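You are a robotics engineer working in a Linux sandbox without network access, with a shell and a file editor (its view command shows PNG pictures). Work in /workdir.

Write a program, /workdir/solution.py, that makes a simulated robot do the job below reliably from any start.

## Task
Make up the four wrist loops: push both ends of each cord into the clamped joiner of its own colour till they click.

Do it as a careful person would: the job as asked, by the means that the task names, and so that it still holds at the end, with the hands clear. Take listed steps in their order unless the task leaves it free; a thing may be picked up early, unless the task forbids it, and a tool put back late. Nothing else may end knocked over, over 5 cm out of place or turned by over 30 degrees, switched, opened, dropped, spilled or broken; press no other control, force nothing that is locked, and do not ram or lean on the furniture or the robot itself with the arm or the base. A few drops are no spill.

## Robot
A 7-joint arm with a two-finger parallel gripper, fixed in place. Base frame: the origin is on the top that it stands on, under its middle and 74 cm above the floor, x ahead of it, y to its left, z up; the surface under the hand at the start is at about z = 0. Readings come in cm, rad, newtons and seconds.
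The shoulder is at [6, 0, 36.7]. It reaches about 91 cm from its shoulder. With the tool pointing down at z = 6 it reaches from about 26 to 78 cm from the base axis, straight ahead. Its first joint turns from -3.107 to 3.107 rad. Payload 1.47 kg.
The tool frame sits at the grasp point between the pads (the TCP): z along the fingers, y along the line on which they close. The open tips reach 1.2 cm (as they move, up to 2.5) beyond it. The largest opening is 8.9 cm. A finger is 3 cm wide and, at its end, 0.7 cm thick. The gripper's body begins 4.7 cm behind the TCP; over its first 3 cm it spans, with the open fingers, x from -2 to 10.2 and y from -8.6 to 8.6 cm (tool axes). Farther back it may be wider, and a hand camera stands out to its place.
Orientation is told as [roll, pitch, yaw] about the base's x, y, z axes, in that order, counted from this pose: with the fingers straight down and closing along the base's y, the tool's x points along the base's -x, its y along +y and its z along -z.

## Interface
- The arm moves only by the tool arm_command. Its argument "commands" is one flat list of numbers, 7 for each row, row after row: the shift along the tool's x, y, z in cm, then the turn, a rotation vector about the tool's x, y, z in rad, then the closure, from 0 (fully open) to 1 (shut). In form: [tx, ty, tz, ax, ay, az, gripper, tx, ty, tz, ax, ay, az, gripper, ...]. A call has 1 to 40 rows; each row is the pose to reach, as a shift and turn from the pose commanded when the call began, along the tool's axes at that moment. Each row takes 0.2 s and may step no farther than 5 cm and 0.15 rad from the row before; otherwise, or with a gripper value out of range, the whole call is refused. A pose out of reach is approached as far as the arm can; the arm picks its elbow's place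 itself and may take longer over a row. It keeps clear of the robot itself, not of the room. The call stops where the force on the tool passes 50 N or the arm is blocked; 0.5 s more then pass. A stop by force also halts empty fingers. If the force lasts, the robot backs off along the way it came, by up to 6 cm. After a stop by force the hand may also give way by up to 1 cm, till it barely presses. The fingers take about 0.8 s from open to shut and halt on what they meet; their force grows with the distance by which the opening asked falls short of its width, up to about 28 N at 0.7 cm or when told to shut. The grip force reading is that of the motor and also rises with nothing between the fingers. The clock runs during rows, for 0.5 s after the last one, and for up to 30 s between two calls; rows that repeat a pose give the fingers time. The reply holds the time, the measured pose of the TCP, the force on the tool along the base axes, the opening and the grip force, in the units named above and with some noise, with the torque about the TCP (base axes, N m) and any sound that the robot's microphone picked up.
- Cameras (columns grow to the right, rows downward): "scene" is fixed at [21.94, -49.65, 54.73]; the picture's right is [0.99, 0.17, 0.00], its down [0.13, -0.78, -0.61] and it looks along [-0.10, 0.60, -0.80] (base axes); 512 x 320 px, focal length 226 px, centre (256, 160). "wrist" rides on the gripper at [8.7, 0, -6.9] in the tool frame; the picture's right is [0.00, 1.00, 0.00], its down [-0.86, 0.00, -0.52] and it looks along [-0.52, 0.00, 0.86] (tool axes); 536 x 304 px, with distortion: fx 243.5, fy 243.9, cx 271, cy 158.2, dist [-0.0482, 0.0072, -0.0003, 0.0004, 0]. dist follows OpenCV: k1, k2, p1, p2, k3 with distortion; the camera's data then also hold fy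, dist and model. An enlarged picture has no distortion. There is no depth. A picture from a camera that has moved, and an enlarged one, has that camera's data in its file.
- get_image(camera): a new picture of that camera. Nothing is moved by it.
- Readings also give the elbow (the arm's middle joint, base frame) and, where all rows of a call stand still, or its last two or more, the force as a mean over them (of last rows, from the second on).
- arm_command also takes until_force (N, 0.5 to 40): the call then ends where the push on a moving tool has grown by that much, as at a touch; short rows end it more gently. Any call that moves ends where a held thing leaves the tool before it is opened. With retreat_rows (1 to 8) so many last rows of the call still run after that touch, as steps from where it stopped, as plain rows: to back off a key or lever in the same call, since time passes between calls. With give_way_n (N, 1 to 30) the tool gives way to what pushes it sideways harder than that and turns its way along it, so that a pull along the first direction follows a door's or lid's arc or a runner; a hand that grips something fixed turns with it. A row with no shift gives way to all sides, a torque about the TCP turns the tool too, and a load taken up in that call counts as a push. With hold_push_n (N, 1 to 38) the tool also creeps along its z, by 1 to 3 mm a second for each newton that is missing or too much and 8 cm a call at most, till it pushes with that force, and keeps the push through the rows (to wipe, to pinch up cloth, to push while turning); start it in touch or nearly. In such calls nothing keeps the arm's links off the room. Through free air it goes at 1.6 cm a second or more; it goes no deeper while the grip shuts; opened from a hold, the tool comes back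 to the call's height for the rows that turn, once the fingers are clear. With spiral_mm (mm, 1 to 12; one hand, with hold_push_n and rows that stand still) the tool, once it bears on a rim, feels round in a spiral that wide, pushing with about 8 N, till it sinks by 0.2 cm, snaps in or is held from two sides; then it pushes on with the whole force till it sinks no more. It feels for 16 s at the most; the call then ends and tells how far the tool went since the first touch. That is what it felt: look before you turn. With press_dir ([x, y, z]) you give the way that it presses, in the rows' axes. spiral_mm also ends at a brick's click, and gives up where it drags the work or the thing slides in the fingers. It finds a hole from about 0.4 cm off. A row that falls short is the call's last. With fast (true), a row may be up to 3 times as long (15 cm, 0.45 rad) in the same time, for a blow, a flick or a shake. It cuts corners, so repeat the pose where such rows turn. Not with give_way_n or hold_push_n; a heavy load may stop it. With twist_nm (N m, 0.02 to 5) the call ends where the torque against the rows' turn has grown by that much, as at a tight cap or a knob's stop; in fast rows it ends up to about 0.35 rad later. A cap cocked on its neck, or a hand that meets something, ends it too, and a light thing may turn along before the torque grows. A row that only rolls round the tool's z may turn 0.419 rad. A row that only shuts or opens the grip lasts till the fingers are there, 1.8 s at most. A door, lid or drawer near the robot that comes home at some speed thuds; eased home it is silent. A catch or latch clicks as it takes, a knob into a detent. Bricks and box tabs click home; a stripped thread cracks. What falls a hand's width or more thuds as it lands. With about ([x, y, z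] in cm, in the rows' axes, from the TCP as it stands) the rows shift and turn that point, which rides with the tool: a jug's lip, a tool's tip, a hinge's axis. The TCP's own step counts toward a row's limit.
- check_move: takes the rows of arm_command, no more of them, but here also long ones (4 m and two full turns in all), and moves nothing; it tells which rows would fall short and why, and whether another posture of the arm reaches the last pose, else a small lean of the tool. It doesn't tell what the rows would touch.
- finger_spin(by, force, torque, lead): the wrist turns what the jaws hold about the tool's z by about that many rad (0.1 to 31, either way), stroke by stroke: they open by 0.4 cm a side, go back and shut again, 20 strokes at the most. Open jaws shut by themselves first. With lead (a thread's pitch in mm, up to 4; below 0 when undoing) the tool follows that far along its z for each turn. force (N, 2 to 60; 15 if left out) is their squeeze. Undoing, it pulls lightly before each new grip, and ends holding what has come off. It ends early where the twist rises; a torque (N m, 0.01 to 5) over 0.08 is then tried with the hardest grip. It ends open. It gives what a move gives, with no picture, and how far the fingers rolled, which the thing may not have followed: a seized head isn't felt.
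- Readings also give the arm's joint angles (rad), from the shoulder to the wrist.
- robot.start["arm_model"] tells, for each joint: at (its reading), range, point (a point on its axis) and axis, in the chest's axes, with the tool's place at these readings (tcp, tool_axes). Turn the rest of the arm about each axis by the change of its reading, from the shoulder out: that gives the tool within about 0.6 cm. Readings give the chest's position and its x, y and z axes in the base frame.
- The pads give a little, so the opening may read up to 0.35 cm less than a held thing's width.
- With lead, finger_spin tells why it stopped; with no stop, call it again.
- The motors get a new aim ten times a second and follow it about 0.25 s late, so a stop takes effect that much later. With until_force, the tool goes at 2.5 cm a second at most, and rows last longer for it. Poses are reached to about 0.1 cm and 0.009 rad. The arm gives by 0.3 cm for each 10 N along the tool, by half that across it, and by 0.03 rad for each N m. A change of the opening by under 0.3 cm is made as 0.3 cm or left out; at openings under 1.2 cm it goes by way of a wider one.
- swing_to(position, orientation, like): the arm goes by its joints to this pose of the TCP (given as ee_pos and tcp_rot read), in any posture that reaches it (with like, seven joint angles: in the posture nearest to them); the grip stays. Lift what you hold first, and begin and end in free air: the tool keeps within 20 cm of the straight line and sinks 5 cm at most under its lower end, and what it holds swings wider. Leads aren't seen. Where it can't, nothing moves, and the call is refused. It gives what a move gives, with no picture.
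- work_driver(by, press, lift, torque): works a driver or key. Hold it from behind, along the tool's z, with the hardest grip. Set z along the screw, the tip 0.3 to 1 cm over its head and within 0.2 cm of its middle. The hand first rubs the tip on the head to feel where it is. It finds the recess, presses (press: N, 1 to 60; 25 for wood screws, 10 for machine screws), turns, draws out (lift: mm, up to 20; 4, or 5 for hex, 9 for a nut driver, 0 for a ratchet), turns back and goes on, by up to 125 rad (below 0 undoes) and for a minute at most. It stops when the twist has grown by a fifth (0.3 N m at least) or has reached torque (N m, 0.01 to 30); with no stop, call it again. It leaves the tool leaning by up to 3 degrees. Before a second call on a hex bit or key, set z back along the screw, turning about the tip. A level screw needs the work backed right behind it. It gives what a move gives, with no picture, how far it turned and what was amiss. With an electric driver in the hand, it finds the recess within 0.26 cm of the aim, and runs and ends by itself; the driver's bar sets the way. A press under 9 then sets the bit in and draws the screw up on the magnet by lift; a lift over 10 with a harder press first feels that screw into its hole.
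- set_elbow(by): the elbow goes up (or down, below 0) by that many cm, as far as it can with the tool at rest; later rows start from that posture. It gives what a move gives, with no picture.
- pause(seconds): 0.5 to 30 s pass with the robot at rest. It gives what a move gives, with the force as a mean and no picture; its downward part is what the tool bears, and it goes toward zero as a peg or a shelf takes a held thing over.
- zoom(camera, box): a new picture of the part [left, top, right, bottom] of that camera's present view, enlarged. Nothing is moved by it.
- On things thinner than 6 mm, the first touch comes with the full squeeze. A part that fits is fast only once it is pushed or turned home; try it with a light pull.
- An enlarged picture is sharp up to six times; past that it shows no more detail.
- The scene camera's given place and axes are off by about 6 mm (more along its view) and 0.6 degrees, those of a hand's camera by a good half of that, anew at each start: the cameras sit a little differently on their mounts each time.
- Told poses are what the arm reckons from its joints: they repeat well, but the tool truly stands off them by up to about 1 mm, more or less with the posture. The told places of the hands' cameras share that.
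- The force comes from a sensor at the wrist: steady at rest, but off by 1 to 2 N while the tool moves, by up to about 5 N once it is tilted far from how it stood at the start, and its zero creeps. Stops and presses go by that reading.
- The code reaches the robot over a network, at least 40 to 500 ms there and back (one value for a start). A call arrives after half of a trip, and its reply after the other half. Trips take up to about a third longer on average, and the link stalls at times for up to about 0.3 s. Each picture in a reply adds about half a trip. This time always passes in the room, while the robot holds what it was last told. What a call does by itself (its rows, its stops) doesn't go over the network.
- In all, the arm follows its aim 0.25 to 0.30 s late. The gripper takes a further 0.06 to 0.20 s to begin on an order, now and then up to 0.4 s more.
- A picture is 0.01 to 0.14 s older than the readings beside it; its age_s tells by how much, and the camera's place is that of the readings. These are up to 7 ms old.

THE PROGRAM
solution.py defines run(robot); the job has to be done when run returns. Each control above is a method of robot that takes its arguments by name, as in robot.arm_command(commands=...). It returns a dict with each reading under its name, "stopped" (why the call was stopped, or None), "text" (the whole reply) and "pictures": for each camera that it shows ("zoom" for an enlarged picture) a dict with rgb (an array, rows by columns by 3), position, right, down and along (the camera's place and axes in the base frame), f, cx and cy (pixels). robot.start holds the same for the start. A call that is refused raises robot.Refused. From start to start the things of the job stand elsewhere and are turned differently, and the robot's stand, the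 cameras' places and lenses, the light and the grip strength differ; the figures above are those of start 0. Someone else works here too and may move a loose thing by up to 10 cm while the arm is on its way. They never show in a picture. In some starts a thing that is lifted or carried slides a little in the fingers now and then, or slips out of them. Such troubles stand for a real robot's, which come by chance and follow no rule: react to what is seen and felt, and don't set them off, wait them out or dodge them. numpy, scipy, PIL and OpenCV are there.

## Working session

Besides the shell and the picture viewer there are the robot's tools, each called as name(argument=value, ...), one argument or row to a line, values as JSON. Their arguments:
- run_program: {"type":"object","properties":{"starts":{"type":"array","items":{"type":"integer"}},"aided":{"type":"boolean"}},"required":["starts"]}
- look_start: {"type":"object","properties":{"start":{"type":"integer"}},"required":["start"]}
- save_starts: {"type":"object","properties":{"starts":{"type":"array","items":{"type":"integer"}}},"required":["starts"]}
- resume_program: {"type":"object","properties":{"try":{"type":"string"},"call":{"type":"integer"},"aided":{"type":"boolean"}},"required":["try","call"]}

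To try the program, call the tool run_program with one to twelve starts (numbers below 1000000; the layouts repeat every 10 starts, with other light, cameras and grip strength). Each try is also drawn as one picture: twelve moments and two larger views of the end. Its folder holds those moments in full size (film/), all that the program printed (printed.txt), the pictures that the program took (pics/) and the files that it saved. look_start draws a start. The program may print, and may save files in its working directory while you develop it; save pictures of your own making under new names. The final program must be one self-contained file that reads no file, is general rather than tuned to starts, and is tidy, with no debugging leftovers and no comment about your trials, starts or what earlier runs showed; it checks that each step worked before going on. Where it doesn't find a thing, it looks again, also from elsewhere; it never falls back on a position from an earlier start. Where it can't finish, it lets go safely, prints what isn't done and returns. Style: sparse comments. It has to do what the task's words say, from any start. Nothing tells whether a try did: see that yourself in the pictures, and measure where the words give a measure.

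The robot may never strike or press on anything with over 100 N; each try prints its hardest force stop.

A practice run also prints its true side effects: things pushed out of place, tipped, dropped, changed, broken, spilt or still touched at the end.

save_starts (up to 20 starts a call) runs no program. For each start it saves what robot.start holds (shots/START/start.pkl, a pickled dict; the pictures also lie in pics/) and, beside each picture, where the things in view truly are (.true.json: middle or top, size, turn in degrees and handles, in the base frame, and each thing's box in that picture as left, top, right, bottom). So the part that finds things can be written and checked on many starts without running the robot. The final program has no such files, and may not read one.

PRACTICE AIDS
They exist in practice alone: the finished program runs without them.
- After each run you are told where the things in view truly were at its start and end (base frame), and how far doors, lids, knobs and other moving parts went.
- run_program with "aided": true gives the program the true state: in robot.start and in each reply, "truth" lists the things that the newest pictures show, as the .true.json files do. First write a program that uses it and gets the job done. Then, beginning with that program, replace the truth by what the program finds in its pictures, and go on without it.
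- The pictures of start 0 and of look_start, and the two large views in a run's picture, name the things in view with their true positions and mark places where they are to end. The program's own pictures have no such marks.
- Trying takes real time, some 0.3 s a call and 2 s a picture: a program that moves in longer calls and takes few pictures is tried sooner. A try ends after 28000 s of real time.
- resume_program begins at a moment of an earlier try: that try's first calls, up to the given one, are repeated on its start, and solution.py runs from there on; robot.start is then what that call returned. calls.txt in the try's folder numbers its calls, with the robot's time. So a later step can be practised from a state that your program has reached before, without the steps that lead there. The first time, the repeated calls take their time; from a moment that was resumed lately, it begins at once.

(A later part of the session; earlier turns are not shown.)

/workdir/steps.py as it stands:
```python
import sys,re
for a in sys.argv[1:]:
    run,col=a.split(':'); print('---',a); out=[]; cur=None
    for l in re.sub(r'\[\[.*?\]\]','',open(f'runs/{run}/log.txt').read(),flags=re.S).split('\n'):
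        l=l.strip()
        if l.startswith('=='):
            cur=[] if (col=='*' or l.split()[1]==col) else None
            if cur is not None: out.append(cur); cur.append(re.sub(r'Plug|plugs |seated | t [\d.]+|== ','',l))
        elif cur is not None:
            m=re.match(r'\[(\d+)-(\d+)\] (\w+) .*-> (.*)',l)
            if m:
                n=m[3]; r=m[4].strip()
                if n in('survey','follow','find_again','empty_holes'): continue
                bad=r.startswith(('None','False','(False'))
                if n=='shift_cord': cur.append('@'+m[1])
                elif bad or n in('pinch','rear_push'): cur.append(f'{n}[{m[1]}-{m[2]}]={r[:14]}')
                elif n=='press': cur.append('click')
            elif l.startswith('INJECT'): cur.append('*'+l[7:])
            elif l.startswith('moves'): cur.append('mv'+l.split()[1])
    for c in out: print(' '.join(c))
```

```bash
cd /workdir && cp -r parts parts_038; python3 steps.py 038_start144:black 038_start144:red 038_start118:red; python3 plan2.py 5 038_start144:black 038_start118:red
```

```text
--- 038_start144:black
black [] ((6.79 -68.25 162) (5.39 -72.46 162)) pts 167 mv22 pinch[401-411]=True @393
black [] ((16.45 -56.54 164) (14.59 -66.77 191)) pts 151 click
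black [1] ((25.72 -51.38 269)) pts 73 mv67 pinch[476-486]=True @471
black [1] ((17.94 -51.97 248)) pts 150 mv10 pinch[507-517]=True @501
black [1] ((20.45 -54.92 256)) pts 148 click
--- 038_start144:red
red [] ((24.41 -24.49 186) (24.50 -18.27 174)) pts 108 mv42 pinch[161-171]=True @154
red [] ((20.31 -32.17 181) (23.74 -19.00 138)) pts 155 click
red [-1] ((22.90 -31.54 99)) pts 144 click
--- 038_start118:red
red [] ((64.52 3.09 59)) pts 133 grip_plug[61-63]=None
red [] ((64.47 3.02 59) (60.68 5.25 59)) pts 149 mv56 pinch[72-79]=True @66
red [] ((57.61 -6.66 94) (54.86 -7.16 90)) pts 145 press[117-124]=(False 0.162)
red [] ((39.24 -10.70 55) (26.44 -8.69 94)) pts 153 click
red [-1] ((39.70 -9.35 37)) pts 84 click
```

View /workdir/pics/m.png

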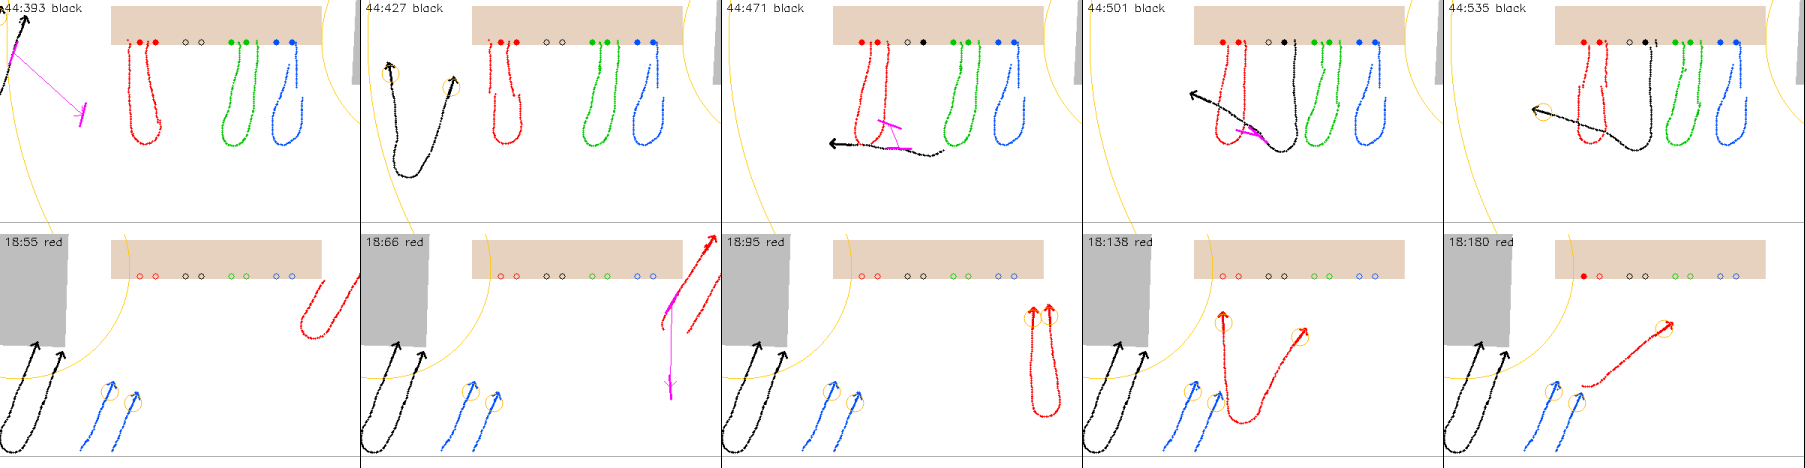

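View /workdir/runs/038_start128/film.png

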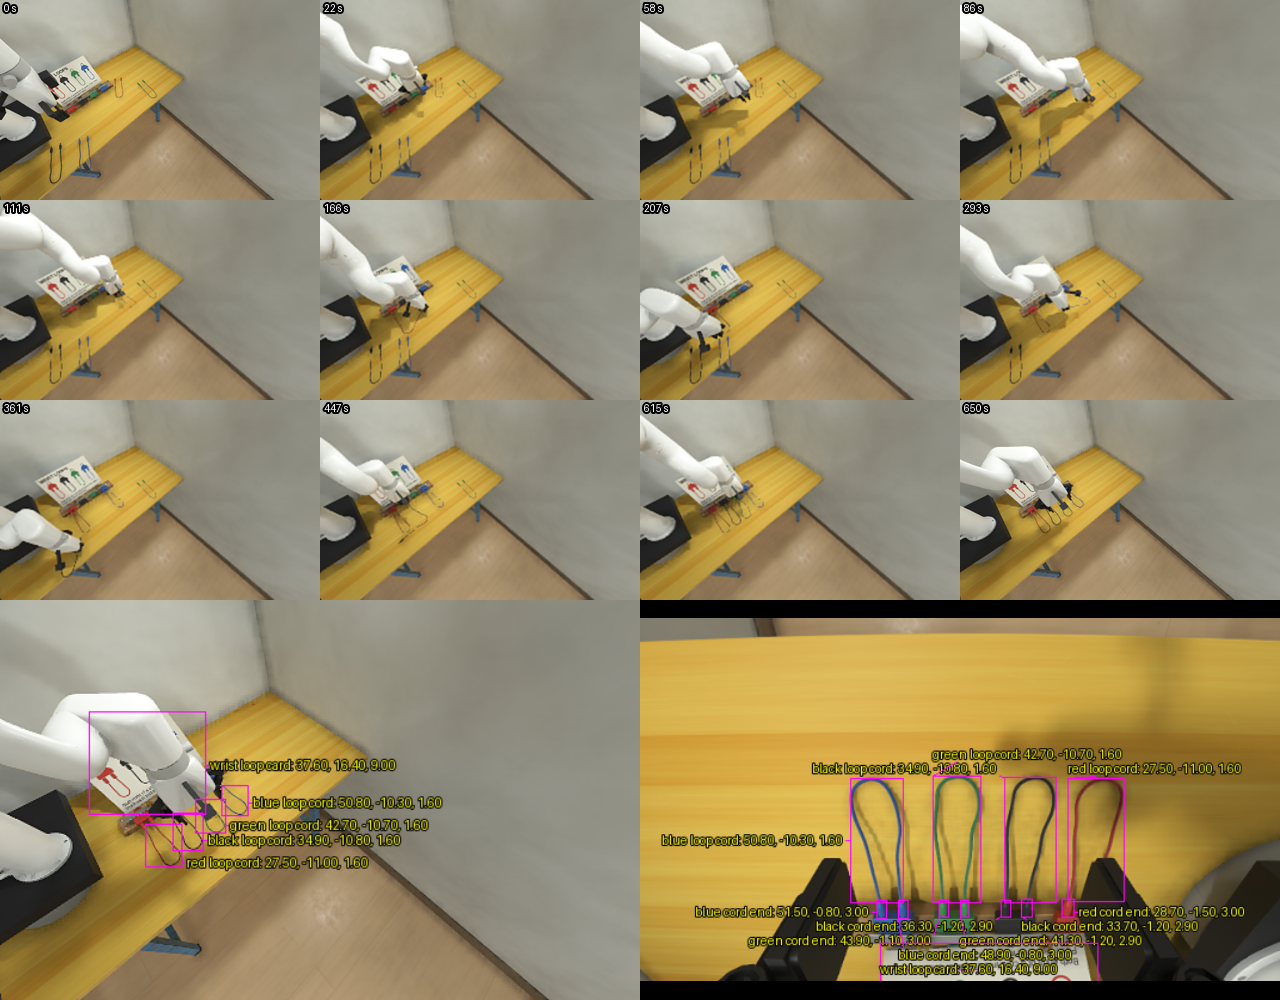

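```bash
cd /workdir && ls parts && diff -r parts parts_038 && cat parts/[a-e]_*.py > solution.py && wc solution.py && awk 'length>120' solution.py | wc -l && python -c "import ast;ast.parse(open('solution.py').read())" && sed -n 1,330p solution.py
```

```text
a_head.py
b_rail.py
c_cords.py
d_arm.py
e_job.py
x_collect.py
x_far.py
x_faults.py
x_faults_old.py
z_debug.py
 1450  8543 71689 solution.py
0
"""Makes up four wrist loops: both ends of each cord go into the joiner of its colour.

Lengths are in cm, angles in rad, and all places are in the robot's base frame.
"""
import copy
import itertools

import cv2
import numpy as np
from scipy import ndimage
from scipy.optimize import least_squares
from scipy.spatial import cKDTree
from scipy.spatial.transform import Rotation

COLOURS = ("red", "black", "green", "blue")
UP = np.array([0.0, 0.0, 1.0])
TOOL_DOWN = np.diag([-1.0, 1.0, -1.0])

SHOULDER = np.array([6.0, 0.0, 0.0])
STAND = np.array([[-13.5, -13.0], [14.0, 21.0]])
SHOULDER_HEIGHT = 36.7
UPPER_ARM, FOREARM = 29.8, 35.1
ELBOW_BACK = 6.0
LEAST_SPAN, MOST_SPAN = 15.8, 64.0
LEAST_TWIST, MOST_TWIST = 0.25, 2 * np.pi - 0.25
FULL_OPENING = 8.88
FINGER_TIP = 2.52
FINGER_HALF_WIDTH = 1.5
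FINGER_THICKNESS = 0.7
# The outline of the gripper's body with its camera, and the wrist, in the tool's axes.
HAND = np.array([[x, side * y, -6] for x, y in ((-3, 3), (-2, 7.5), (2, 7.5), (6, 5), (11, 2)) for side in (-1, 1)]
                + [[0, 0, 0], [0, 0, -24.7]])
DRAG_HEIGHT = 7.0
TRAVEL_HEIGHT = 9.5
HOVER_HEIGHT = 12.0

TABLE_DEPTH = 30.0
JOINER_PITCH = 7.6
HOLE_PITCH = 2.6
HOLE_HEIGHT = 3.0
RIM_RADIUS = 0.36

PLUG_RADIUS = 0.5
PLUG_TIP = 1.75
PIN_LENGTH = 1.1
ENTERED = 0.2
CORD_LENGTH = 34.0
CORD_RADIUS = 0.17
POINTS_PER_CORD = 130
GRIP_BACK, GRIP_DEPTH = 1.1, 2.2
SIGHT_RANGE = 48.0
PATIENCE = 8
MOST_SETBACKS = 24
MOST_STEPS = 80
# A plug's radius along its axis, from the cord behind it to the pin's tip.
STATIONS = np.arange(-3.8, PLUG_TIP + 0.01, 0.075)
RADII = np.interp(STATIONS, [-1.76, -1.74, -1.15, 0.64, 0.66, 1.4, 1.75], [0.17, 0.31, 0.5, 0.5, 0.26, 0.28, 0.1])
# Spots (ahead, aside, weight) that a plug covers (+) or leaves bare (-).
PROBES = np.array([(a, b, 1) for a in (-1.1, -0.55, 0, 0.5) for b in (-0.3, 0.3)]
                  + [(a, 0, 2) for a in (-3.0, -2.5, -2.0, 1.0, 1.4)]
                  + [(a, b, -1) for a in (-2.4, -1.0, 0.2, 1.5) for b in (-0.9, 0.9)]
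                  + [(a, b, -1) for a in (2.3, 2.8) for b in (-0.3, 0, 0.3)]).T


def heading(angle):
    return np.stack([np.cos(angle), np.sin(angle), np.zeros(np.shape(angle))], -1)


def wrap(angle):
    return (angle + np.pi) % (2 * np.pi) - np.pi


def polar(point, centre=SHOULDER):
    x, y = point[..., 0] - centre[..., 0], point[..., 1] - centre[..., 1]
    return np.hypot(x, y), np.arctan2(y, x)


def twist_at(point, yaw):
    """A yaw counted from the radial direction; the wrist's range is nearly 0 to 2 pi of it."""
    return (yaw - polar(point)[1]) % (2 * np.pi)


def apart(points, others):
    return np.linalg.norm(points[..., :2] - others[..., :2], axis=-1)


def gaps(points, others):
    """Level distance from each point to the nearest of the others."""
    return cKDTree(others[:, :2]).query(points[:, :2])[0]


def excess(value, low, high=np.inf):
    return abs(value - np.clip(value, low, high))


def stand_distance(points):
    """Level distance from the plate that carries the robot."""
    outside = np.maximum(STAND[0] - points[..., :2], points[..., :2] - STAND[1])
    return np.linalg.norm(np.maximum(outside, 0), axis=-1)


def turn(vector):
    return Rotation.from_rotvec(vector).as_matrix()


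def tool_axes(yaw, lean=0.0):
    """Fingers down, the camera looking along yaw; a positive lean raises its view."""
    return turn(UP * yaw) @ turn([0.0, -lean, 0.0]) @ TOOL_DOWN


def ramp(value, low, high):
    return np.clip((value - low) / (high - low), 0.0, 1.0)


def blur(image, sigma):
    return cv2.GaussianBlur(image, (0, 0), sigma)


def sample(image, pixels):
    pixels = np.asarray(pixels, float)
    return ndimage.map_coordinates(image, [pixels[..., 1], pixels[..., 0]], order=1, mode="nearest")


class View:
    """A picture with its camera. mount corrects the camera's place (3) and turn (3) in its own axes."""

    def __init__(self, picture, mount=np.zeros(6)):
        self.rgb = np.asarray(picture["rgb"], np.float32)[..., :3]
        self.told_position = np.array(picture["position"], float)
        axes = np.array([picture[k] for k in ("right", "down", "along")], float).T
        self.told_axes = Rotation.from_matrix(axes).as_matrix()
        self.focal = np.array([picture["f"], picture.get("fy", picture["f"])], float)
        self.centre = np.array([picture["cx"], picture["cy"]], float)
        self.dist = np.array(picture.get("dist", np.zeros(5)), float)
        self.hidden = np.zeros(self.rgb.shape[:2], np.uint8)
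        self.set_mount(mount)

    def set_mount(self, mount):
        self.position = self.told_position + self.told_axes @ mount[:3]
        self.axes = self.told_axes @ turn(mount[3:])

    def project(self, points):
        local = (np.asarray(points, float) - self.position) @ self.axes
        depth = np.maximum(local[..., 2], 1e-3)
        x, y = local[..., 0] / depth, local[..., 1] / depth
        r2 = np.minimum(x * x + y * y, 3.0)
        k1, k2, p1, p2, k3 = self.dist
        scale = 1 + r2 * (k1 + r2 * (k2 + r2 * k3))
        bent = np.stack([x * scale + 2 * p1 * x * y + p2 * (r2 + 2 * x * x),
                         y * scale + 2 * p2 * x * y + p1 * (r2 + 2 * y * y)], -1)
        return np.where(local[..., 2:] > 1.0, bent * self.focal + self.centre, -1e3)

    def holds(self, pixels, margin=0):
        size = np.array(self.rgb.shape[1::-1]) - 1
        return np.all((pixels >= margin) & (pixels <= size - margin), -1)

    def warp(self, points):
        """The picture at a grid of points, and which of them it covers."""
        pixels = self.project(points).astype(np.float32)
        patch = cv2.remap(self.rgb, pixels, None, cv2.INTER_LINEAR, borderMode=cv2.BORDER_REPLICATE)
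        return patch, self.holds(pixels)

    def shows(self, points):
        """Which points lie in the picture, hidden neither by the fingers nor by the robot's stand."""
        pixels = self.project(points)
        column, row = np.moveaxis(np.clip(pixels, 0, np.array(self.rgb.shape[1::-1]) - 1).astype(int), -1, 0)
        shown = self.holds(pixels, 1) & (self.hidden[row, column] == 0)
        for z in (6.5, 10.5):
            share = (z - points[..., 2:]) / (self.position[2] - points[..., 2:])
            shown &= stand_distance(points + share * (self.position - points)) > 0.7
        return shown


class Grid:
    """A level square raster round a point."""

    def __init__(self, centre, half, step):
        self.step = step
        self.origin = np.asarray(centre, float)[:2] - half
        self.size = int(2 * half / step) + 1

    def points(self, z):
        x, y = np.meshgrid(*(o + self.step * np.arange(self.size) for o in self.origin))
        return np.stack([x, y, np.full_like(x, z)], -1)

    def pixels(self, points):
        return (np.asarray(points)[..., :2] - self.origin) / self.step

    def place(self, row, column, z=0.0):
        return np.array([*(self.origin + self.step * np.array([column, row])), z])


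def log_colours(rgb):
    logs = np.log(rgb + 8.0)
    return logs[..., 0] - logs[..., 1], logs[..., 2] - logs[..., 1], logs[..., 1]


def is_wood(rgb):
    warm, cool, _ = log_colours(rgb)
    shiny = (cool < -0.25) & (warm < -0.4 * cool)
    return ((cool < -0.55) | shiny) & (warm > -0.05) & (warm < 0.45) & (rgb[..., 1] > 35)


def wood_colour(rgb):
    wood = is_wood(rgb)
    return np.median(rgb[wood], 0) if wood.sum() > 200 else np.float32([220, 185, 70])


def colour_maps(rgb, wood):
    """How much each pixel looks like each colour (0 to 1), judged against the table's wood."""
    warm, cool, light = log_colours(rgb)
    wood_warm, _, wood_light = log_colours(wood)
    warm, light = warm - wood_warm, light - wood_light
    bluish = ramp(cool, -0.15, 0.1)
    return {"red": ramp(warm, 0.15, 0.6) * ramp(cool, -0.9, -0.6),
            "green": ramp(-warm, 0.12, 0.55) * (1 - bluish),
            "blue": ramp(-warm, 0.25, 0.55) * bluish,
            "black": ramp(-light, 0.3, 1.0) * ramp(cool, -0.7, -0.25) * ramp(-abs(warm + 0.12), -0.5, -0.3)}


class Rail:
    """The clamp: the middle of its row of holes, and the heading in which ends go in."""

    def __init__(self, x, y, yaw, z=HOLE_HEIGHT):
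        self.middle = np.array([x, y, z])
        self.yaw = yaw
        self.inward = heading(yaw)
        self.along = heading(yaw - np.pi / 2)

    def joiner(self, colour):
        return self.middle + self.along * JOINER_PITCH * (COLOURS.index(colour) - 1.5)

    def hole(self, colour, side):
        return self.joiner(colour) + self.along * side * HOLE_PITCH / 2

    def holes(self):
        return np.array([self.hole(colour, side) for colour in COLOURS for side in (-1, 1)])

    def place(self, along, out, z=0.0):
        return (self.middle + self.along * along - self.inward * out) * [1, 1, 0] + UP * z

    def before(self, colour, out):
        return (self.joiner(colour) - self.inward * out) * [1, 1, 0]

    def local(self, points):
        """Distance along the rail, and out in front of it."""
        offset = np.asarray(points)[..., :2] - self.middle[:2]
        return offset @ self.along[:2], -offset @ self.inward[:2]

    def distance(self, points):
        """Level distance from the clamp."""
        along, out = self.local(points)
        return np.hypot(np.maximum(abs(along) - 17.5, 0), np.maximum(abs(out + 2.7) - 3.2, 0))

    def covers(self, points):
        """Which points lie under the clamp's board, which the joiners overhang."""
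        return (self.distance(points) < 0.1) & (self.local(points)[1] < -0.9)

    def by_loop(self, colour, points, half_width):
        """Which points lie on the strip before a joiner where its finished loop hangs."""
        along, out = self.local(points)
        return (abs(along - self.local(self.joiner(colour))[0]) < half_width) & (out < CORD_LENGTH / 2 + 1)


def find_rail(view):
    """The rail's rough pose from its row of coloured joiners, and how well it fits (0 to 1)."""
    grid = Grid([0, 0], 85, 0.4)
    patch, seen = view.warp(grid.points(3.5))
    wood = wood_colour(patch[seen]) if seen.any() else wood_colour(view.rgb)
    maps = {k: blur(m * seen, 1.5) for k, m in colour_maps(patch, wood).items()}
    warm, cool, _ = log_colours(patch)
    maps["black"] = blur(ramp(cool, -0.45, -0.15) * ramp(-patch[..., 0] / wood[0], -0.9, -0.5) * seen, 1.5)
    brown = blur(ramp(warm - cool, 0.2, 0.45) * seen, 1.5)
    table = blur(np.float32(is_wood(patch) & seen), 3)
    rows, columns = np.nonzero(maps["green"] > 0.25)
    if not len(rows):
        return None, 0.0
    seeds = np.stack([columns, rows], -1)
    best = (None, 0.0)
    for yaw in np.radians(np.arange(0, 360, 2)):
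        inward, along = heading(yaw)[:2], heading(yaw - np.pi / 2)[:2]

        def at(image, slot, back=0.0):
            return sample(image, seeds + (along * (slot - 2) * JOINER_PITCH + inward * back) / grid.step)

        fit = np.prod([at(maps[colour], slot) for slot, colour in enumerate(COLOURS)], 0) ** 0.25
        fit *= np.mean([at(brown, slot) for slot in (-0.55, 0.5, 1.5, 2.5, 3.55)], 0)
        fit *= np.mean([at(table, slot, -7) for slot in range(4)], 0)
        k = np.argmax(fit)
        if fit[k] > best[1]:
            middle = grid.place(rows[k], columns[k])[:2] - along * JOINER_PITCH / 2 - inward * 1.2
            best = (Rail(*middle, yaw), fit[k])
    return best


def peak(score):
    """Sub-pixel row and column of a map's highest point."""
    where = np.unravel_index(np.argmax(score), score.shape)
    fine = np.array(where, float)
    for axis in range(2):
        line = score[:, where[1]] if axis == 0 else score[where[0]]
        k = where[axis]
        if 0 < k < len(line) - 1:
            fine[axis] += 0.5 * (line[k - 1] - line[k + 1]) / min(line[k - 1] - 2 * line[k] + line[k + 1], -1e-9)
    return fine


def rim_scores(view, rail, centre, half_width, half_height, step=0.025):
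    """How well a hole's pale rim fits at each point of the joiners' face round centre."""
    reach = int(0.52 / step)
    across = step * np.arange(-int(half_width / step) - reach, int(half_width / step) + reach + 1)
    height = step * np.arange(-int(half_height / step) - reach, int(half_height / step) + reach + 1)
    points = centre + across[None, :, None] * rail.along + height[:, None, None] * UP
    patch, seen = view.warp(points)
    radius = step * np.hypot(*np.mgrid[-reach:reach + 1, -reach:reach + 1])
    template = np.exp(-0.5 * ((radius - RIM_RADIUS) / 0.05) ** 2).astype(np.float32)
    score = cv2.matchTemplate(patch.min(2), template, cv2.TM_CCOEFF_NORMED)
    whole = ndimage.minimum_filter(seen, 2 * reach + 1)[reach:-reach, reach:-reach]
    return score * whole, points[reach:-reach, reach:-reach]


def point_at(points, fine):
    return np.array([ndimage.map_coordinates(points[..., k], fine[:, None], order=1)[0] for k in range(3)])


def find_holes(view, rail, colour, slack):
    """Pixels of a joiner's two holes, by side; empty where they don't show clearly."""
    step = 0.025
    score, points = rim_scores(view, rail, rail.joiner(colour), HOLE_PITCH / 2 + slack, slack, step)
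    gap = round(HOLE_PITCH / step)
```

```bash
cd /workdir && sed -n 330,860p solution.py
```

```text
    gap = round(HOLE_PITCH / step)
    loose = ndimage.maximum_filter(score, 9)
    pair = np.minimum(loose[:, :-gap], loose[:, gap:])
    row, column = np.unravel_index(np.argmax(pair), pair.shape)
    if pair[row, column] < 0.35:
        return {}
    found = {}
    for side, middle in ((-1, column), (1, column + gap)):
        window = np.s_[max(row - 8, 0):row + 9, max(middle - 8, 0):middle + 9]
        found[side] = view.project(point_at(points[window], peak(score[window])))
    return found


def adjust(sightings, rail):
    """The rail's pose and the hand camera's mount that best explain all hole sightings."""
    def misses(unknown):
        trial = Rail(*unknown[:4])
        for view in {s[0] for s in sightings}:
            view.set_mount(unknown[4:])
        errors = [(view.project(trial.hole(colour, side)) - pixel) / view.focal[0]
                  * np.linalg.norm(trial.joiner(colour) - view.told_position)
                  for view, colour, side, pixel in sightings]
        priors = (unknown[3:] - start[3:]) / [0.1, 0.4, 0.4, 0.4, 0.006, 0.006, 0.006]
        return np.concatenate([np.ravel(errors) / 0.03, priors])

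    start = np.array([*rail.middle[:2], rail.yaw, HOLE_HEIGHT, *np.zeros(6)])
    best = least_squares(misses, start, loss="soft_l1", x_scale="jac").x
    return Rail(*best[:4]), best[4:], 0.03 * np.mean(abs(misses(best)[:-7]))


def disc(radius):
    size = 2 * int(radius) + 1
    return cv2.getStructuringElement(cv2.MORPH_ELLIPSE, (size, size))


def weighted_blur(image, weight, sigma):
    return blur(image * weight[..., None], sigma) / (blur(weight, sigma)[..., None] + 1e-9)


def colour_index(shade, ground):
    """Which colour a pixel has, from its shade: its channels as shares of the ground's round it."""
    shares = np.log(shade + 1e-3)
    red, green, blue = np.moveaxis(shares + np.log(ground + 4), -1, 0)
    return np.select([shares[..., 1] - shares[..., 0] < -0.25,
                      green - red > 0.22 + 0.38 * (blue - red),
                      blue - green + 0.5 * shares[..., 1] > -0.3], [0, 2, 3], 1)


def tint(shade):
    """How far (0 to 1) each pixel's hue differs from the ground's; shadows have none."""
    red, green, blue = np.moveaxis(np.log(shade), -1, 0)
    return ramp(np.hypot(red - green, blue - green), 0.2, 0.55)


def coverage(shade):
    """How much of each pixel a far cord takes up: it is darker than a shadow, or of another hue."""
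    red, green, blue = np.moveaxis(shade, -1, 0)
    darkest = np.minimum(red, green)
    hue = (np.maximum(blue, red) - darkest) / (darkest + 0.45)
    return np.maximum(np.minimum(ramp(darkest, 0.92, 0.55), ramp(hue, 0.1, 0.5)), ramp(darkest, 0.7, 0.4))


def bare_wood(patch, step):
    green = blur(patch[..., 1], 0.05 / step)
    wood = is_wood(patch) & (green > 0.75 * cv2.morphologyEx(green, cv2.MORPH_CLOSE, disc(0.42 / step)))
    return np.uint8(wood)


class Plug:
    """A cord's end: its middle, and the heading in which its pin points."""

    def __init__(self, x, y, yaw):
        self.middle = np.array([x, y, PLUG_RADIUS])
        self.yaw = yaw

    def local(self, points):
        offset = np.asarray(points)[..., :2] - self.middle[:2]
        return offset @ heading(self.yaw)[:2], offset @ heading(self.yaw + np.pi / 2)[:2]

    def place(self, ahead, aside):
        forward, left = heading(self.yaw), heading(self.yaw + np.pi / 2)
        return self.middle + np.multiply.outer(ahead, forward) + np.multiply.outer(aside, left)


def in_line(points, point, reach, width):
    ahead, aside = Plug(*point[:3]).local(points)
    return (abs(ahead) < reach) & (abs(aside) < width)


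def tip_rise(pitch):
    """How much higher the tip is when a plug lies on the table with this pitch."""
    return np.interp(pitch, [-0.35, 0.0, 0.5], [-0.4, 0.0, 1.43])


def silhouette(points, eye, middle, forward, up, pitch, softness):
    """How far (0 to 1) the sight lines from eye through points meet a plug, pitched as if on the table."""
    axis = forward * np.cos(pitch) + up * np.sin(pitch)
    rays = points - eye
    rays /= np.linalg.norm(rays, axis=-1, keepdims=True)
    slant = rays @ axis
    offset = eye - middle - PLUG_TIP * (forward - axis) - tip_rise(pitch) * up
    nearest = offset - rays * ((rays @ offset - slant * (axis @ offset)) / (1 - slant ** 2))[..., None]
    ahead = nearest @ axis
    aside = np.linalg.norm(nearest - ahead[..., None] * axis, axis=-1)
    stretch = np.sqrt(1 - slant ** 2) / np.maximum(abs(slant), 0.3)
    outside = np.hypot((ahead[..., None] - STATIONS) * stretch[..., None], aside[..., None]) - RADII
    return ramp(-outside.min(-1), -softness, softness)


class Sight:
    """What one picture shows of the table round a point: thin things, cords and plugs by colour."""

    def __init__(self, view, rail, centre, half, step=0.1, height=0.35):
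        self.view, self.rail, self.grid, self.height = view, rail, Grid(centre, half, step), height
        points = self.grid.points(height)
        patch, _ = view.warp(points)
        self.seen = view.shows(points) & (np.linalg.norm(points - view.position, axis=-1) < SIGHT_RANGE)
        self.seen &= np.linalg.norm(points[..., :2] - centre[:2], axis=-1) < half - step
        wood = cv2.erode(bare_wood(patch, step) * self.seen, disc(0.15 / step))
        self.table = (cv2.morphologyEx(wood, cv2.MORPH_CLOSE, disc(1.5 / step)) > 0) & self.seen & ~rail.covers(points)
        ground = weighted_blur(patch, np.float32(wood), 0.5 / step)
        shade = (patch + 4) / (ground + 4)
        measures = [tint] if step < 0.1 else [coverage, tint]
        self.masks = [np.float32(measure(shade) * self.table) for measure in measures]
        self.thing, self.tinted = self.masks[0], self.masks[-1]
        crest = self.thing / np.maximum(shade[..., :2].min(-1), 0.25) ** 6
        self.colour = colour_index(weighted_blur(shade, crest, 0.2 / step), ground)

    def at(self, image, points):
        return sample(np.float32(image), self.grid.pixels(points))

    def covers(self, points, margin=0.5):
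        inner = cv2.erode(np.uint8(self.seen), disc(margin / self.grid.step), borderValue=0)
        return self.at(inner, points) > 0.5

    def cords(self):
        """Points on the middle lines of cords, as rows of x, y, heading and colour index."""
        step = self.grid.step
        smooth = blur(self.thing, 0.22 / step)
        xx, yy, xy = (cv2.Sobel(smooth, cv2.CV_32F, *order) / (2 * step) ** 2 for order in ((2, 0), (0, 2), (1, 1)))
        pieces, _ = ndimage.label(smooth > 0.2, np.ones((3, 3)))
        sizeable = (np.bincount(pieces.ravel())[pieces] * step ** 2 > 1.2) & (pieces > 0)
        inner = cv2.erode(np.uint8(self.table), disc(0.6 / step)) > 0
        rows, columns = np.nonzero(sizeable & inner & (xx + yy < -1.5))
        pixels = np.stack([columns, rows], -1)
        across = 0.5 * np.arctan2(-2 * xy, yy - xx)[rows, columns]
        normal = np.stack([np.cos(across), np.sin(across)], -1)
        crest = smooth[rows, columns] >= np.maximum(sample(smooth, pixels + normal), sample(smooth, pixels - normal))
        places = self.grid.origin + step * pixels
        found = np.column_stack([places, across + np.pi / 2, self.colour[rows, columns]])[crest]
        found = found[np.sort(np.unique(np.round(found[:, :2] / 0.3), axis=0, return_index=True)[1])]
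        return found[[np.sum(in_line(found, point, 1.0, 0.2)) > 3 for point in found]] if len(found) else found

    def fit_plug(self, guess, own, others, pitch):
        """The plug pose near guess that matches the own-coloured pixels best, and its misfit."""
        ahead, aside = np.meshgrid(np.arange(-2.3, 2.5, 0.1), np.arange(-1.1, 1.15, 0.1))
        points = guess.place(ahead.ravel(), aside.ravel()) - UP * (PLUG_RADIUS - self.height)
        shown, foreign = self.at(own, points), self.at(others, points)
        softness = 0.04 + np.linalg.norm(guess.middle - self.view.position) / self.view.focal[0]

        def misses(pose):
            model = silhouette(points, self.view.position, Plug(*pose).middle, heading(pose[2]), UP, pitch, softness)
            return model - np.clip(model, shown, shown + 0.75 * foreign)

        best = least_squares(misses, [*guess.middle[:2], guess.yaw], diff_step=1e-4, x_scale=[1, 1, 0.5], max_nfev=12)
        return Plug(*best.x), np.mean(best.fun ** 2)

    def is_end(self, plug, own, misfit):
        """Whether a fitted plug is in full view, and not a shadow, a raised cord or two cords that touch."""
        probes = plug.place(*PROBES[:2])
        shown = np.maximum(self.at(self.table, probes), self.rail.distance(probes) == 0)
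        beyond = plug.place(*np.meshgrid(np.arange(2.2, 5.1, 0.4), np.arange(-0.4, 0.41, 0.1)))
        if misfit > 0.06 or shown.mean() < 0.85 or self.at(own, beyond[:, 1:3]).max(0).min() > 0.6:
            return False
        barrel = plug.place(*np.meshgrid(np.arange(-1.1, 0.6, 0.4), [-0.3, 0.0, 0.3]))
        solid = min(self.at(self.tinted, barrel[1]).mean(), self.at(own, barrel).mean()) > 0.8
        return misfit < 0.015 or (solid and self.at(self.tinted, beyond[1:-1]).max(0).min() < 0.6)

    def plug_fits(self, mask, colour, pitch):
        own = mask * (self.colour == COLOURS.index(colour))
        bulk = blur(own, 0.4 / self.grid.step)
        rows, columns = np.nonzero((bulk > 0.5) & (bulk == cv2.dilate(bulk, disc(0.6 / self.grid.step))))
        yaws, shifts = (a.ravel() for a in np.meshgrid(np.arange(0, 2 * np.pi, 0.13), np.arange(-0.4, 1.0, 0.2)))
        for row, column in sorted(zip(rows, columns), key=lambda spot: -bulk[spot])[:8]:
            blob = self.grid.place(row, column, PLUG_RADIUS)
            trials = [Plug(*(blob + shift * heading(yaw))[:2], yaw) for yaw, shift in zip(yaws, shifts)]
            score = self.at(own, np.array([trial.place(*PROBES[:2]) for trial in trials])) @ PROBES[2]
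            plug, misfit = self.fit_plug(trials[np.argmax(score)], own, mask - own, pitch)
            if self.is_end(plug, own, misfit):
                yield misfit, plug

    def plugs(self, colour, pitch=0.0):
        """The plugs of a colour that show whole, the clearest first."""
        fits = [fit for mask in self.masks for fit in self.plug_fits(mask, colour, pitch)]
        found = []
        for _, plug in sorted(fits, key=lambda fit: fit[0]):
            if all(np.linalg.norm(plug.middle - other.middle) > 0.8 for other in found):
                found.append(plug)
        return found[:2]


def unlike_wood(view, points):
    """How far the hue at a grid of points is from the table's, and how much darker they are."""
    warm, cool, light = log_colours(view.warp(points)[0])
    wood_warm, wood_cool, wood_light = log_colours(wood_colour(view.rgb))
    return np.hypot(warm - wood_warm, cool - wood_cool), wood_light - light


def held_plug(view, middle, axes):
    """The shift (ahead, aside, pitch) of the plug in the fingers from where it should be, and the misfit."""
    axis, aside, up = (axes * [-1, 1, -1]).T
    ahead, across = np.meshgrid(np.arange(-2.2, 2.6, 0.04), np.arange(-0.4, 0.41, 0.04))
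    points = middle + ahead[..., None] * axis + across[..., None] * aside
    hue, darkness = unlike_wood(view, points)
    shown = np.maximum(ramp(hue, 0.2, 0.45), ramp(darkness, 0.8, 1.2)).ravel()

    def misses(change):
        shifted = middle + change[0] * axis + change[1] * aside
        surplus = silhouette(points.reshape(-1, 3), view.position, shifted, axis, up, change[2], 0.05) - shown
        # Other cords may show beyond the plug.
        return np.maximum(surplus, 0.75 * surplus)

    start = min(itertools.product(np.arange(-0.8, 0.81, 0.2), [0.0], (-0.35, -0.15, 0.0, 0.15)),
                key=lambda change: np.sum(misses(change) ** 2))
    best = least_squares(lambda change: misses(change - 1), np.add(start, 1), diff_step=1e-2, max_nfev=15)
    return best.x - 1, np.mean(best.fun ** 2)


def trace(points, place, yaw):
    """Follows a cord's points on from a place, over small gaps; returns rows of x, y, heading and length."""
    path, gap = [], 0
    for length in np.arange(0.5, CORD_LENGTH, 0.5):
        place = place[:2] + 0.5 * heading(yaw)[:2]
        ahead, aside = Plug(*place, yaw).local(points)
        bend = wrap(2 * (points[:, 2] - yaw)) / 2
        near = (abs(ahead) < 0.4) & (abs(aside) < 0.4 + 0.1 * gap) & (abs(bend) < 0.8)
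        gap = 0 if near.any() else gap + 1
        if gap > 6:
            break
        if near.any():
            place = place + np.median(aside[near]) * heading(yaw + np.pi / 2)[:2]
            yaw += np.median(bend[near])
            path.append([*place, yaw, length])
    return np.reshape(path, (-1, 4))


def fold(position, axes):
    """How far the wrist is from the shoulder, and how far the upright elbow stands behind it."""
    wrist = position - 24.7 * axes[:, 2]
    out, up = polar(wrist)[0] - 7.6, wrist[2] - SHOULDER_HEIGHT
    span = np.hypot(out, up)
    opening = np.arccos(np.clip((UPPER_ARM ** 2 + span ** 2 - FOREARM ** 2) / (2 * UPPER_ARM * span), -1, 1))
    return span, -UPPER_ARM * np.cos(np.arctan2(up, out) + opening)


def yaw_of(axes):
    return np.arctan2(-axes[0, 1], axes[1, 1])


def eased(position, axes, about=None):
    """The tool's axes, tilted as far as it takes to bring the wrist within the elbow's range."""
    sideways = heading(polar(position)[1] + np.pi / 2)
    about = sideways if about is None else about * np.sign(about @ sideways)
    for _ in range(40):
        span = fold(position, axes)[0]
        if LEAST_SPAN <= span <= MOST_SPAN:
            break
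        axes = turn(about * (0.01 if span < LEAST_SPAN else -0.01)) @ axes
    return axes


def pose_round(centre, axes, opening):
    """The pose with centre between the pads and the lowest edge of a fingertip on the table."""
    height = abs(axes[2]) @ [FINGER_HALF_WIDTH, opening / 2 + FINGER_THICKNESS, FINGER_TIP]
    return centre + axes[:, 2] * (height - centre[2]) / axes[2, 2], axes


class Arm:
    """Moves the tool by poses in the base frame and keeps the newest readings."""

    def __init__(self, robot):
        self.robot = robot
        self.sounds = []
        self.note(robot.start)
        self.position, self.axes = self.true_position, self.true_axes
        self.closure = 0.0
        self.model = {key: np.array(value, float) for key, value in robot.start["arm_model"].items()}
        self.mount = np.zeros(6)
        self.lens = View(robot.start["pictures"]["wrist"])
        self.camera_place = self.axes.T @ (self.lens.position - self.position)
        self.camera_axes = self.axes.T @ self.lens.axes

    def note(self, reply):
        if reply.get("heard"):
            self.sounds.append(str(reply["heard"]))
        if "ee_pos" in reply:
            self.true_position = np.array(reply["ee_pos"], float)
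            self.true_axes = Rotation.from_euler("xyz", reply["tcp_rot"]).as_matrix() @ TOOL_DOWN
            self.force = np.array(reply.get("mean force", reply["contact_force"]), float)
            self.width = reply["gripper_width"]
            self.elbow = np.array(reply["elbow"], float)
            self.joints = np.array(reply["joint angles"], float)
        return reply

    def heard_click(self):
        return any(word in sound for sound in self.sounds for word in ("snap", "click"))

    @property
    def lean(self):
        return np.arcsin(np.clip(-self.axes[2, 0], -1, 1))

    @property
    def twist(self):
        by_joint = np.pi - self.joints[6] - self.joints[4]
        return by_joint + wrap(twist_at(self.position, yaw_of(self.axes)) - by_joint)

    def pose_at(self, joints):
        model = self.model
        position, axes = model["tcp"], model["tool_axes"].T
        for spin, point in zip(turn(model["axis"] * (joints - model["at"])[:, None])[::-1], model["point"][::-1]):
            position, axes = point + spin @ (position - point), spin @ axes
        return position + UP * SHOULDER_HEIGHT, axes

    def posture(self, position, axes):
        """Joint angles for a pose that keep the arm in its upright plane, and so the elbow off the walls."""
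        def misses(joints):
            place, frame = self.pose_at(joints)
            tilt = Rotation.from_matrix(frame @ axes.T).as_rotvec()
            return [*(place - position), *30 * tilt, joints[2], 0.3 * joints[4]]

        span, back = fold(position, axes)
        shoulder = np.arcsin(-back / UPPER_ARM) - 0.177
        elbow = 3.54 - np.arccos(max((UPPER_ARM ** 2 + FOREARM ** 2 - span ** 2) / (2 * UPPER_ARM * FOREARM), -1))
        guess = [polar(position)[1], shoulder, 0.0, elbow, 0.0, np.pi - shoulder - elbow,
                 np.pi - twist_at(position, yaw_of(axes))]
        bounds = self.model["range"].T + [[0.06], [-0.06]]
        return least_squares(misses, np.clip(guess, *bounds), bounds=bounds, ftol=1e-4).x

    def rows(self, poses):
        return [[*self.axes.T @ (position - self.position),
                 *Rotation.from_matrix(self.axes.T @ axes).as_rotvec(), self.closure] for position, axes in poses]

    def spaced(self, poses, step=4.0):
        """These poses, with others between them where one is too far from the last."""
        spaced = [(self.position, self.axes)]
        for position, axes in poses:
            start, start_axes = spaced[-1]
            shift, spin = position - start, Rotation.from_matrix(axes @ start_axes.T).as_rotvec()
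            count = int(max(np.linalg.norm(shift) / step, np.linalg.norm(spin) / 0.14)) + 1
            spaced += [(start + shift * k / count, turn(spin * k / count) @ start_axes) for k in range(1, count + 1)]
        return spaced[1:]

    def send(self, poses, loaded=False, **options):
        """Runs through poses; returns why the arm stopped early, if it did."""
        poses = self.spaced(poses)
        while poses:
            rows = np.array(self.rows(poses[:40]))
            turned = np.linalg.norm(rows[:, 3:6], axis=1) > 2.8
            count = np.argmax(turned) if turned.any() else len(rows)
            reply = self.note(self.robot.arm_command(commands=rows[:count].ravel().tolist(), **options))
            (self.position, self.axes), poses = poses[count - 1], poses[count:]
            off = np.linalg.norm(self.true_position - self.position)
            if reply["stopped"] or (off > 1.0 and not loaded):
                self.position, self.axes = self.true_position, self.true_axes
                return reply["stopped"] or "fell short"
            if not loaded:
                self.position = self.position + 0.3 * (self.true_position - self.position)
                self.axes = turn(0.3 * Rotation.from_matrix(self.true_axes @ self.axes.T).as_rotvec()) @ self.axes
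        return None

    def straight(self, position, axes=None, step=3.0, rest=0, **options):
        poses = self.spaced([(position, self.axes if axes is None else axes)], step)
        return self.send(poses + poses[-1:] * rest, **options)

    def settle(self, position, axes):
        """Takes out what is left between the tool and a pose nearby."""
        for _ in range(3):
            miss = position - self.true_position
            tilt = axes @ self.true_axes.T
            if np.linalg.norm(miss) < 0.05 and Rotation.from_matrix(tilt).magnitude() < 0.005:
                break
            self.straight(self.position + miss, tilt @ self.axes, loaded=True)

    def route(self, stations):
        """Poses through (position, yaw, lean) stations, going round the base and within the wrist's range."""
        last = np.array([*polar(self.position), self.position[2], self.twist, self.lean])
        poses = []
        for position, yaw, lean in stations:
            radius, bearing = polar(position)
            twist = last[3] if yaw is None else twist_at(position, yaw)
            change = np.array([radius, bearing, position[2], twist, lean]) - last
            change[1] = wrap(change[1])
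            length = np.linalg.norm([change[0], change[1] * max(radius, last[0]), change[2]])
            count = int(max(length / 3.5, np.hypot(change[1] + change[3], change[4]) / 0.13)) + 1
            for k in range(1, count + 1):
                r, b, z, t, tip = last + change * k / count
                place = SHOULDER + r * heading(b) + z * UP
                axes = eased(place, tool_axes(b + t, tip))
                while fold(place, axes)[1] > ELBOW_BACK and place[2] > min(last[2], position[2]) + 0.1:
                    place[2] -= 0.1
                poses.append((place, axes))
            last = last + change
        return poses

    def legs(self, stations):
        poses = self.route(stations)
        return [[poses[k] for k in leg] for leg in np.array_split(range(len(poses)), (len(poses) + 5) // 6)]

    def swing(self, position, axes):
        """Goes to a pose by the joints, into the upright posture; needs free air. Returns whether it got there."""
        angles = Rotation.from_matrix(axes @ TOOL_DOWN).as_euler("xyz")
        try:
            self.note(self.robot.swing_to(position=position.tolist(), orientation=angles.tolist(),
                                          like=self.posture(position, axes).tolist()))
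        except self.robot.Refused:
            return False
        self.position, self.axes = self.true_position, self.true_axes
        return np.linalg.norm(self.position - position) < 1

    def travel(self, *stations):
        """Follows a route with the empty hand; returns whether it arrived."""
        for leg in self.legs(stations):
            arrived = self.swing(*leg[-1])
            if np.linalg.norm(self.force) > 6:
                self.shed()
            if not arrived:
                return False
        self.note(self.robot.pause(seconds=0.5))
        return True

    def glide(self, *stations, **options):
        """Follows a route exactly, righting the arm on the way; returns why it stopped early, if it did."""
        for leg in self.legs(stations):
            if 0.35 < abs(self.joints[2]) < 1 and self.position[2] > DRAG_HEIGHT - 0.5:
                self.swing(self.position, self.axes)
            elif abs((self.elbow - SHOULDER) @ heading(polar(self.position)[1] + np.pi / 2)) > 10:
                self.note(self.robot.set_elbow(by=15))
            stopped = self.send(leg, **options)
            if stopped:
                return stopped

    def can_reach(self, position, axes):
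        reply = self.note(self.robot.check_move(commands=self.rows([(position, axes)])[0]))
        return "fall short" not in reply["text"]

    def rise(self, height=TRAVEL_HEIGHT, **options):
        places = [self.position * [1, 1, 0] + UP * z for z in np.arange(height, self.position[2] + 0.3, -1.2)[::-1]]
        return self.send([(place, eased(place, self.axes)) for place in places], **options)

    def shut_round(self, centre, axes, opening, gap):
        """Feels for the table and shuts the fingers with their tips a gap above it; returns its height, or None."""
        position, _ = pose_round(centre, axes, opening)
        high, low = position + UP * 3.2, position + UP * 1.2
        self.open_to(opening)
        if self.straight(high, eased(high, axes)) or self.straight(low, axes, step=1.0, until_force=5):
            return None
        self.settle(low, axes)
        self.straight(self.position - UP * 1.5, step=0.12, rest=1, until_force=3)
        table = self.true_position[2] - position[2]
        if table > 0.4:
            return None
        table = min(table, 0.15)
        self.straight(position + UP * (table + max(gap - 1.5 * abs(axes[2, 1]), 0.04)), axes, rest=1)
        self.open_to(0)
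        return table

    def open_to(self, width, **options):
        self.closure = float(np.clip(1 - width / FULL_OPENING, 0, 1))
        return self.send([(self.position, self.axes)], **options)

    def shed(self):
        """Spreads the fingers for a moment, so that no cord stays wedged between them."""
        self.open_to(5.0)
        self.straight(self.position, rest=2)
        self.open_to(1.6)

    def camera_station(self, target, yaw, lean, distance):
        """The station that has target in the middle of the hand camera's picture."""
        axes = tool_axes(yaw, lean)
        return target - axes @ (self.camera_place + distance * self.camera_axes[:, 2]), yaw, lean

    def camera_at(self, position, axes):
        """The hand camera as it would stand with the tool at this pose."""
        view = copy.copy(self.lens)
        view.told_position, view.told_axes = position + axes @ self.camera_place, axes @ self.camera_axes
        view.set_mount(self.mount)
        return view

    def mark_hand(self, view):
        """Marks what the fingers hide in a view from the hand camera."""
        half = self.width / 2
        tiers = ((FINGER_TIP + 0.2, 0.95), (0.8, 1.5), (-1.2, 1.6), (-2.2, 4.2), (-5.0, 5.5))
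        side = np.array([[1.75, half + spread, z] for z, spread in tiers] + [[-3.0, half + 5.5, -5.0]])
        outline = np.vstack([side, side[::-1] * [1, -1, 1]])
        view.hidden = np.zeros_like(view.hidden)
        cv2.fillPoly(view.hidden, [np.int32(view.project(self.true_position + outline @ self.true_axes.T))], 1)
        return view

    def hand_mask(self):
        return self.mark_hand(self.camera_at(self.true_position, self.true_axes)).hidden

    def picture(self, camera="wrist"):
        picture = self.note(self.robot.get_image(camera=camera))["pictures"][camera]
        return self.mark_hand(View(picture, self.mount)) if camera == "wrist" else View(picture)

    def close_up(self, points, margin):
        """An enlarged picture from the hand camera that shows these points."""
        pixels = self.camera_at(self.true_position, self.true_axes).project(np.atleast_2d(points))
        size = np.array(self.lens.rgb.shape[1::-1], float)
        share = np.clip(np.max((np.ptp(pixels, axis=0) + 2 * margin) / size), 1 / 6, 0.98)
        corner = np.clip((pixels.min(0) + pixels.max(0) - share * size) / 2, 0, size * (1 - share))
        reply = self.note(self.robot.zoom(camera="wrist", box=[*corner.tolist(), *(corner + share * size).tolist()]))
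        return self.mark_hand(View(reply["pictures"]["zoom"], self.mount))


class Trouble(Exception):
    """The job cannot go on."""


def patch_of(centre, radius):
    return np.array([centre + radius * share * heading(angle)
                     for angle in np.arange(8) * np.pi / 4 for share in (0.4, 0.7, 1.0)]) * [1, 1, 0]


def on_table(point, eye):
    """Where a raised point seems to lie, seen from eye."""
    return eye + (point - eye) * (eye[2] - PLUG_RADIUS) / (eye[2] - point[2])


def free_width(colour, points, middle, yaw):
    """How far either side of a grip on a cord stays clear of these cord points."""
```

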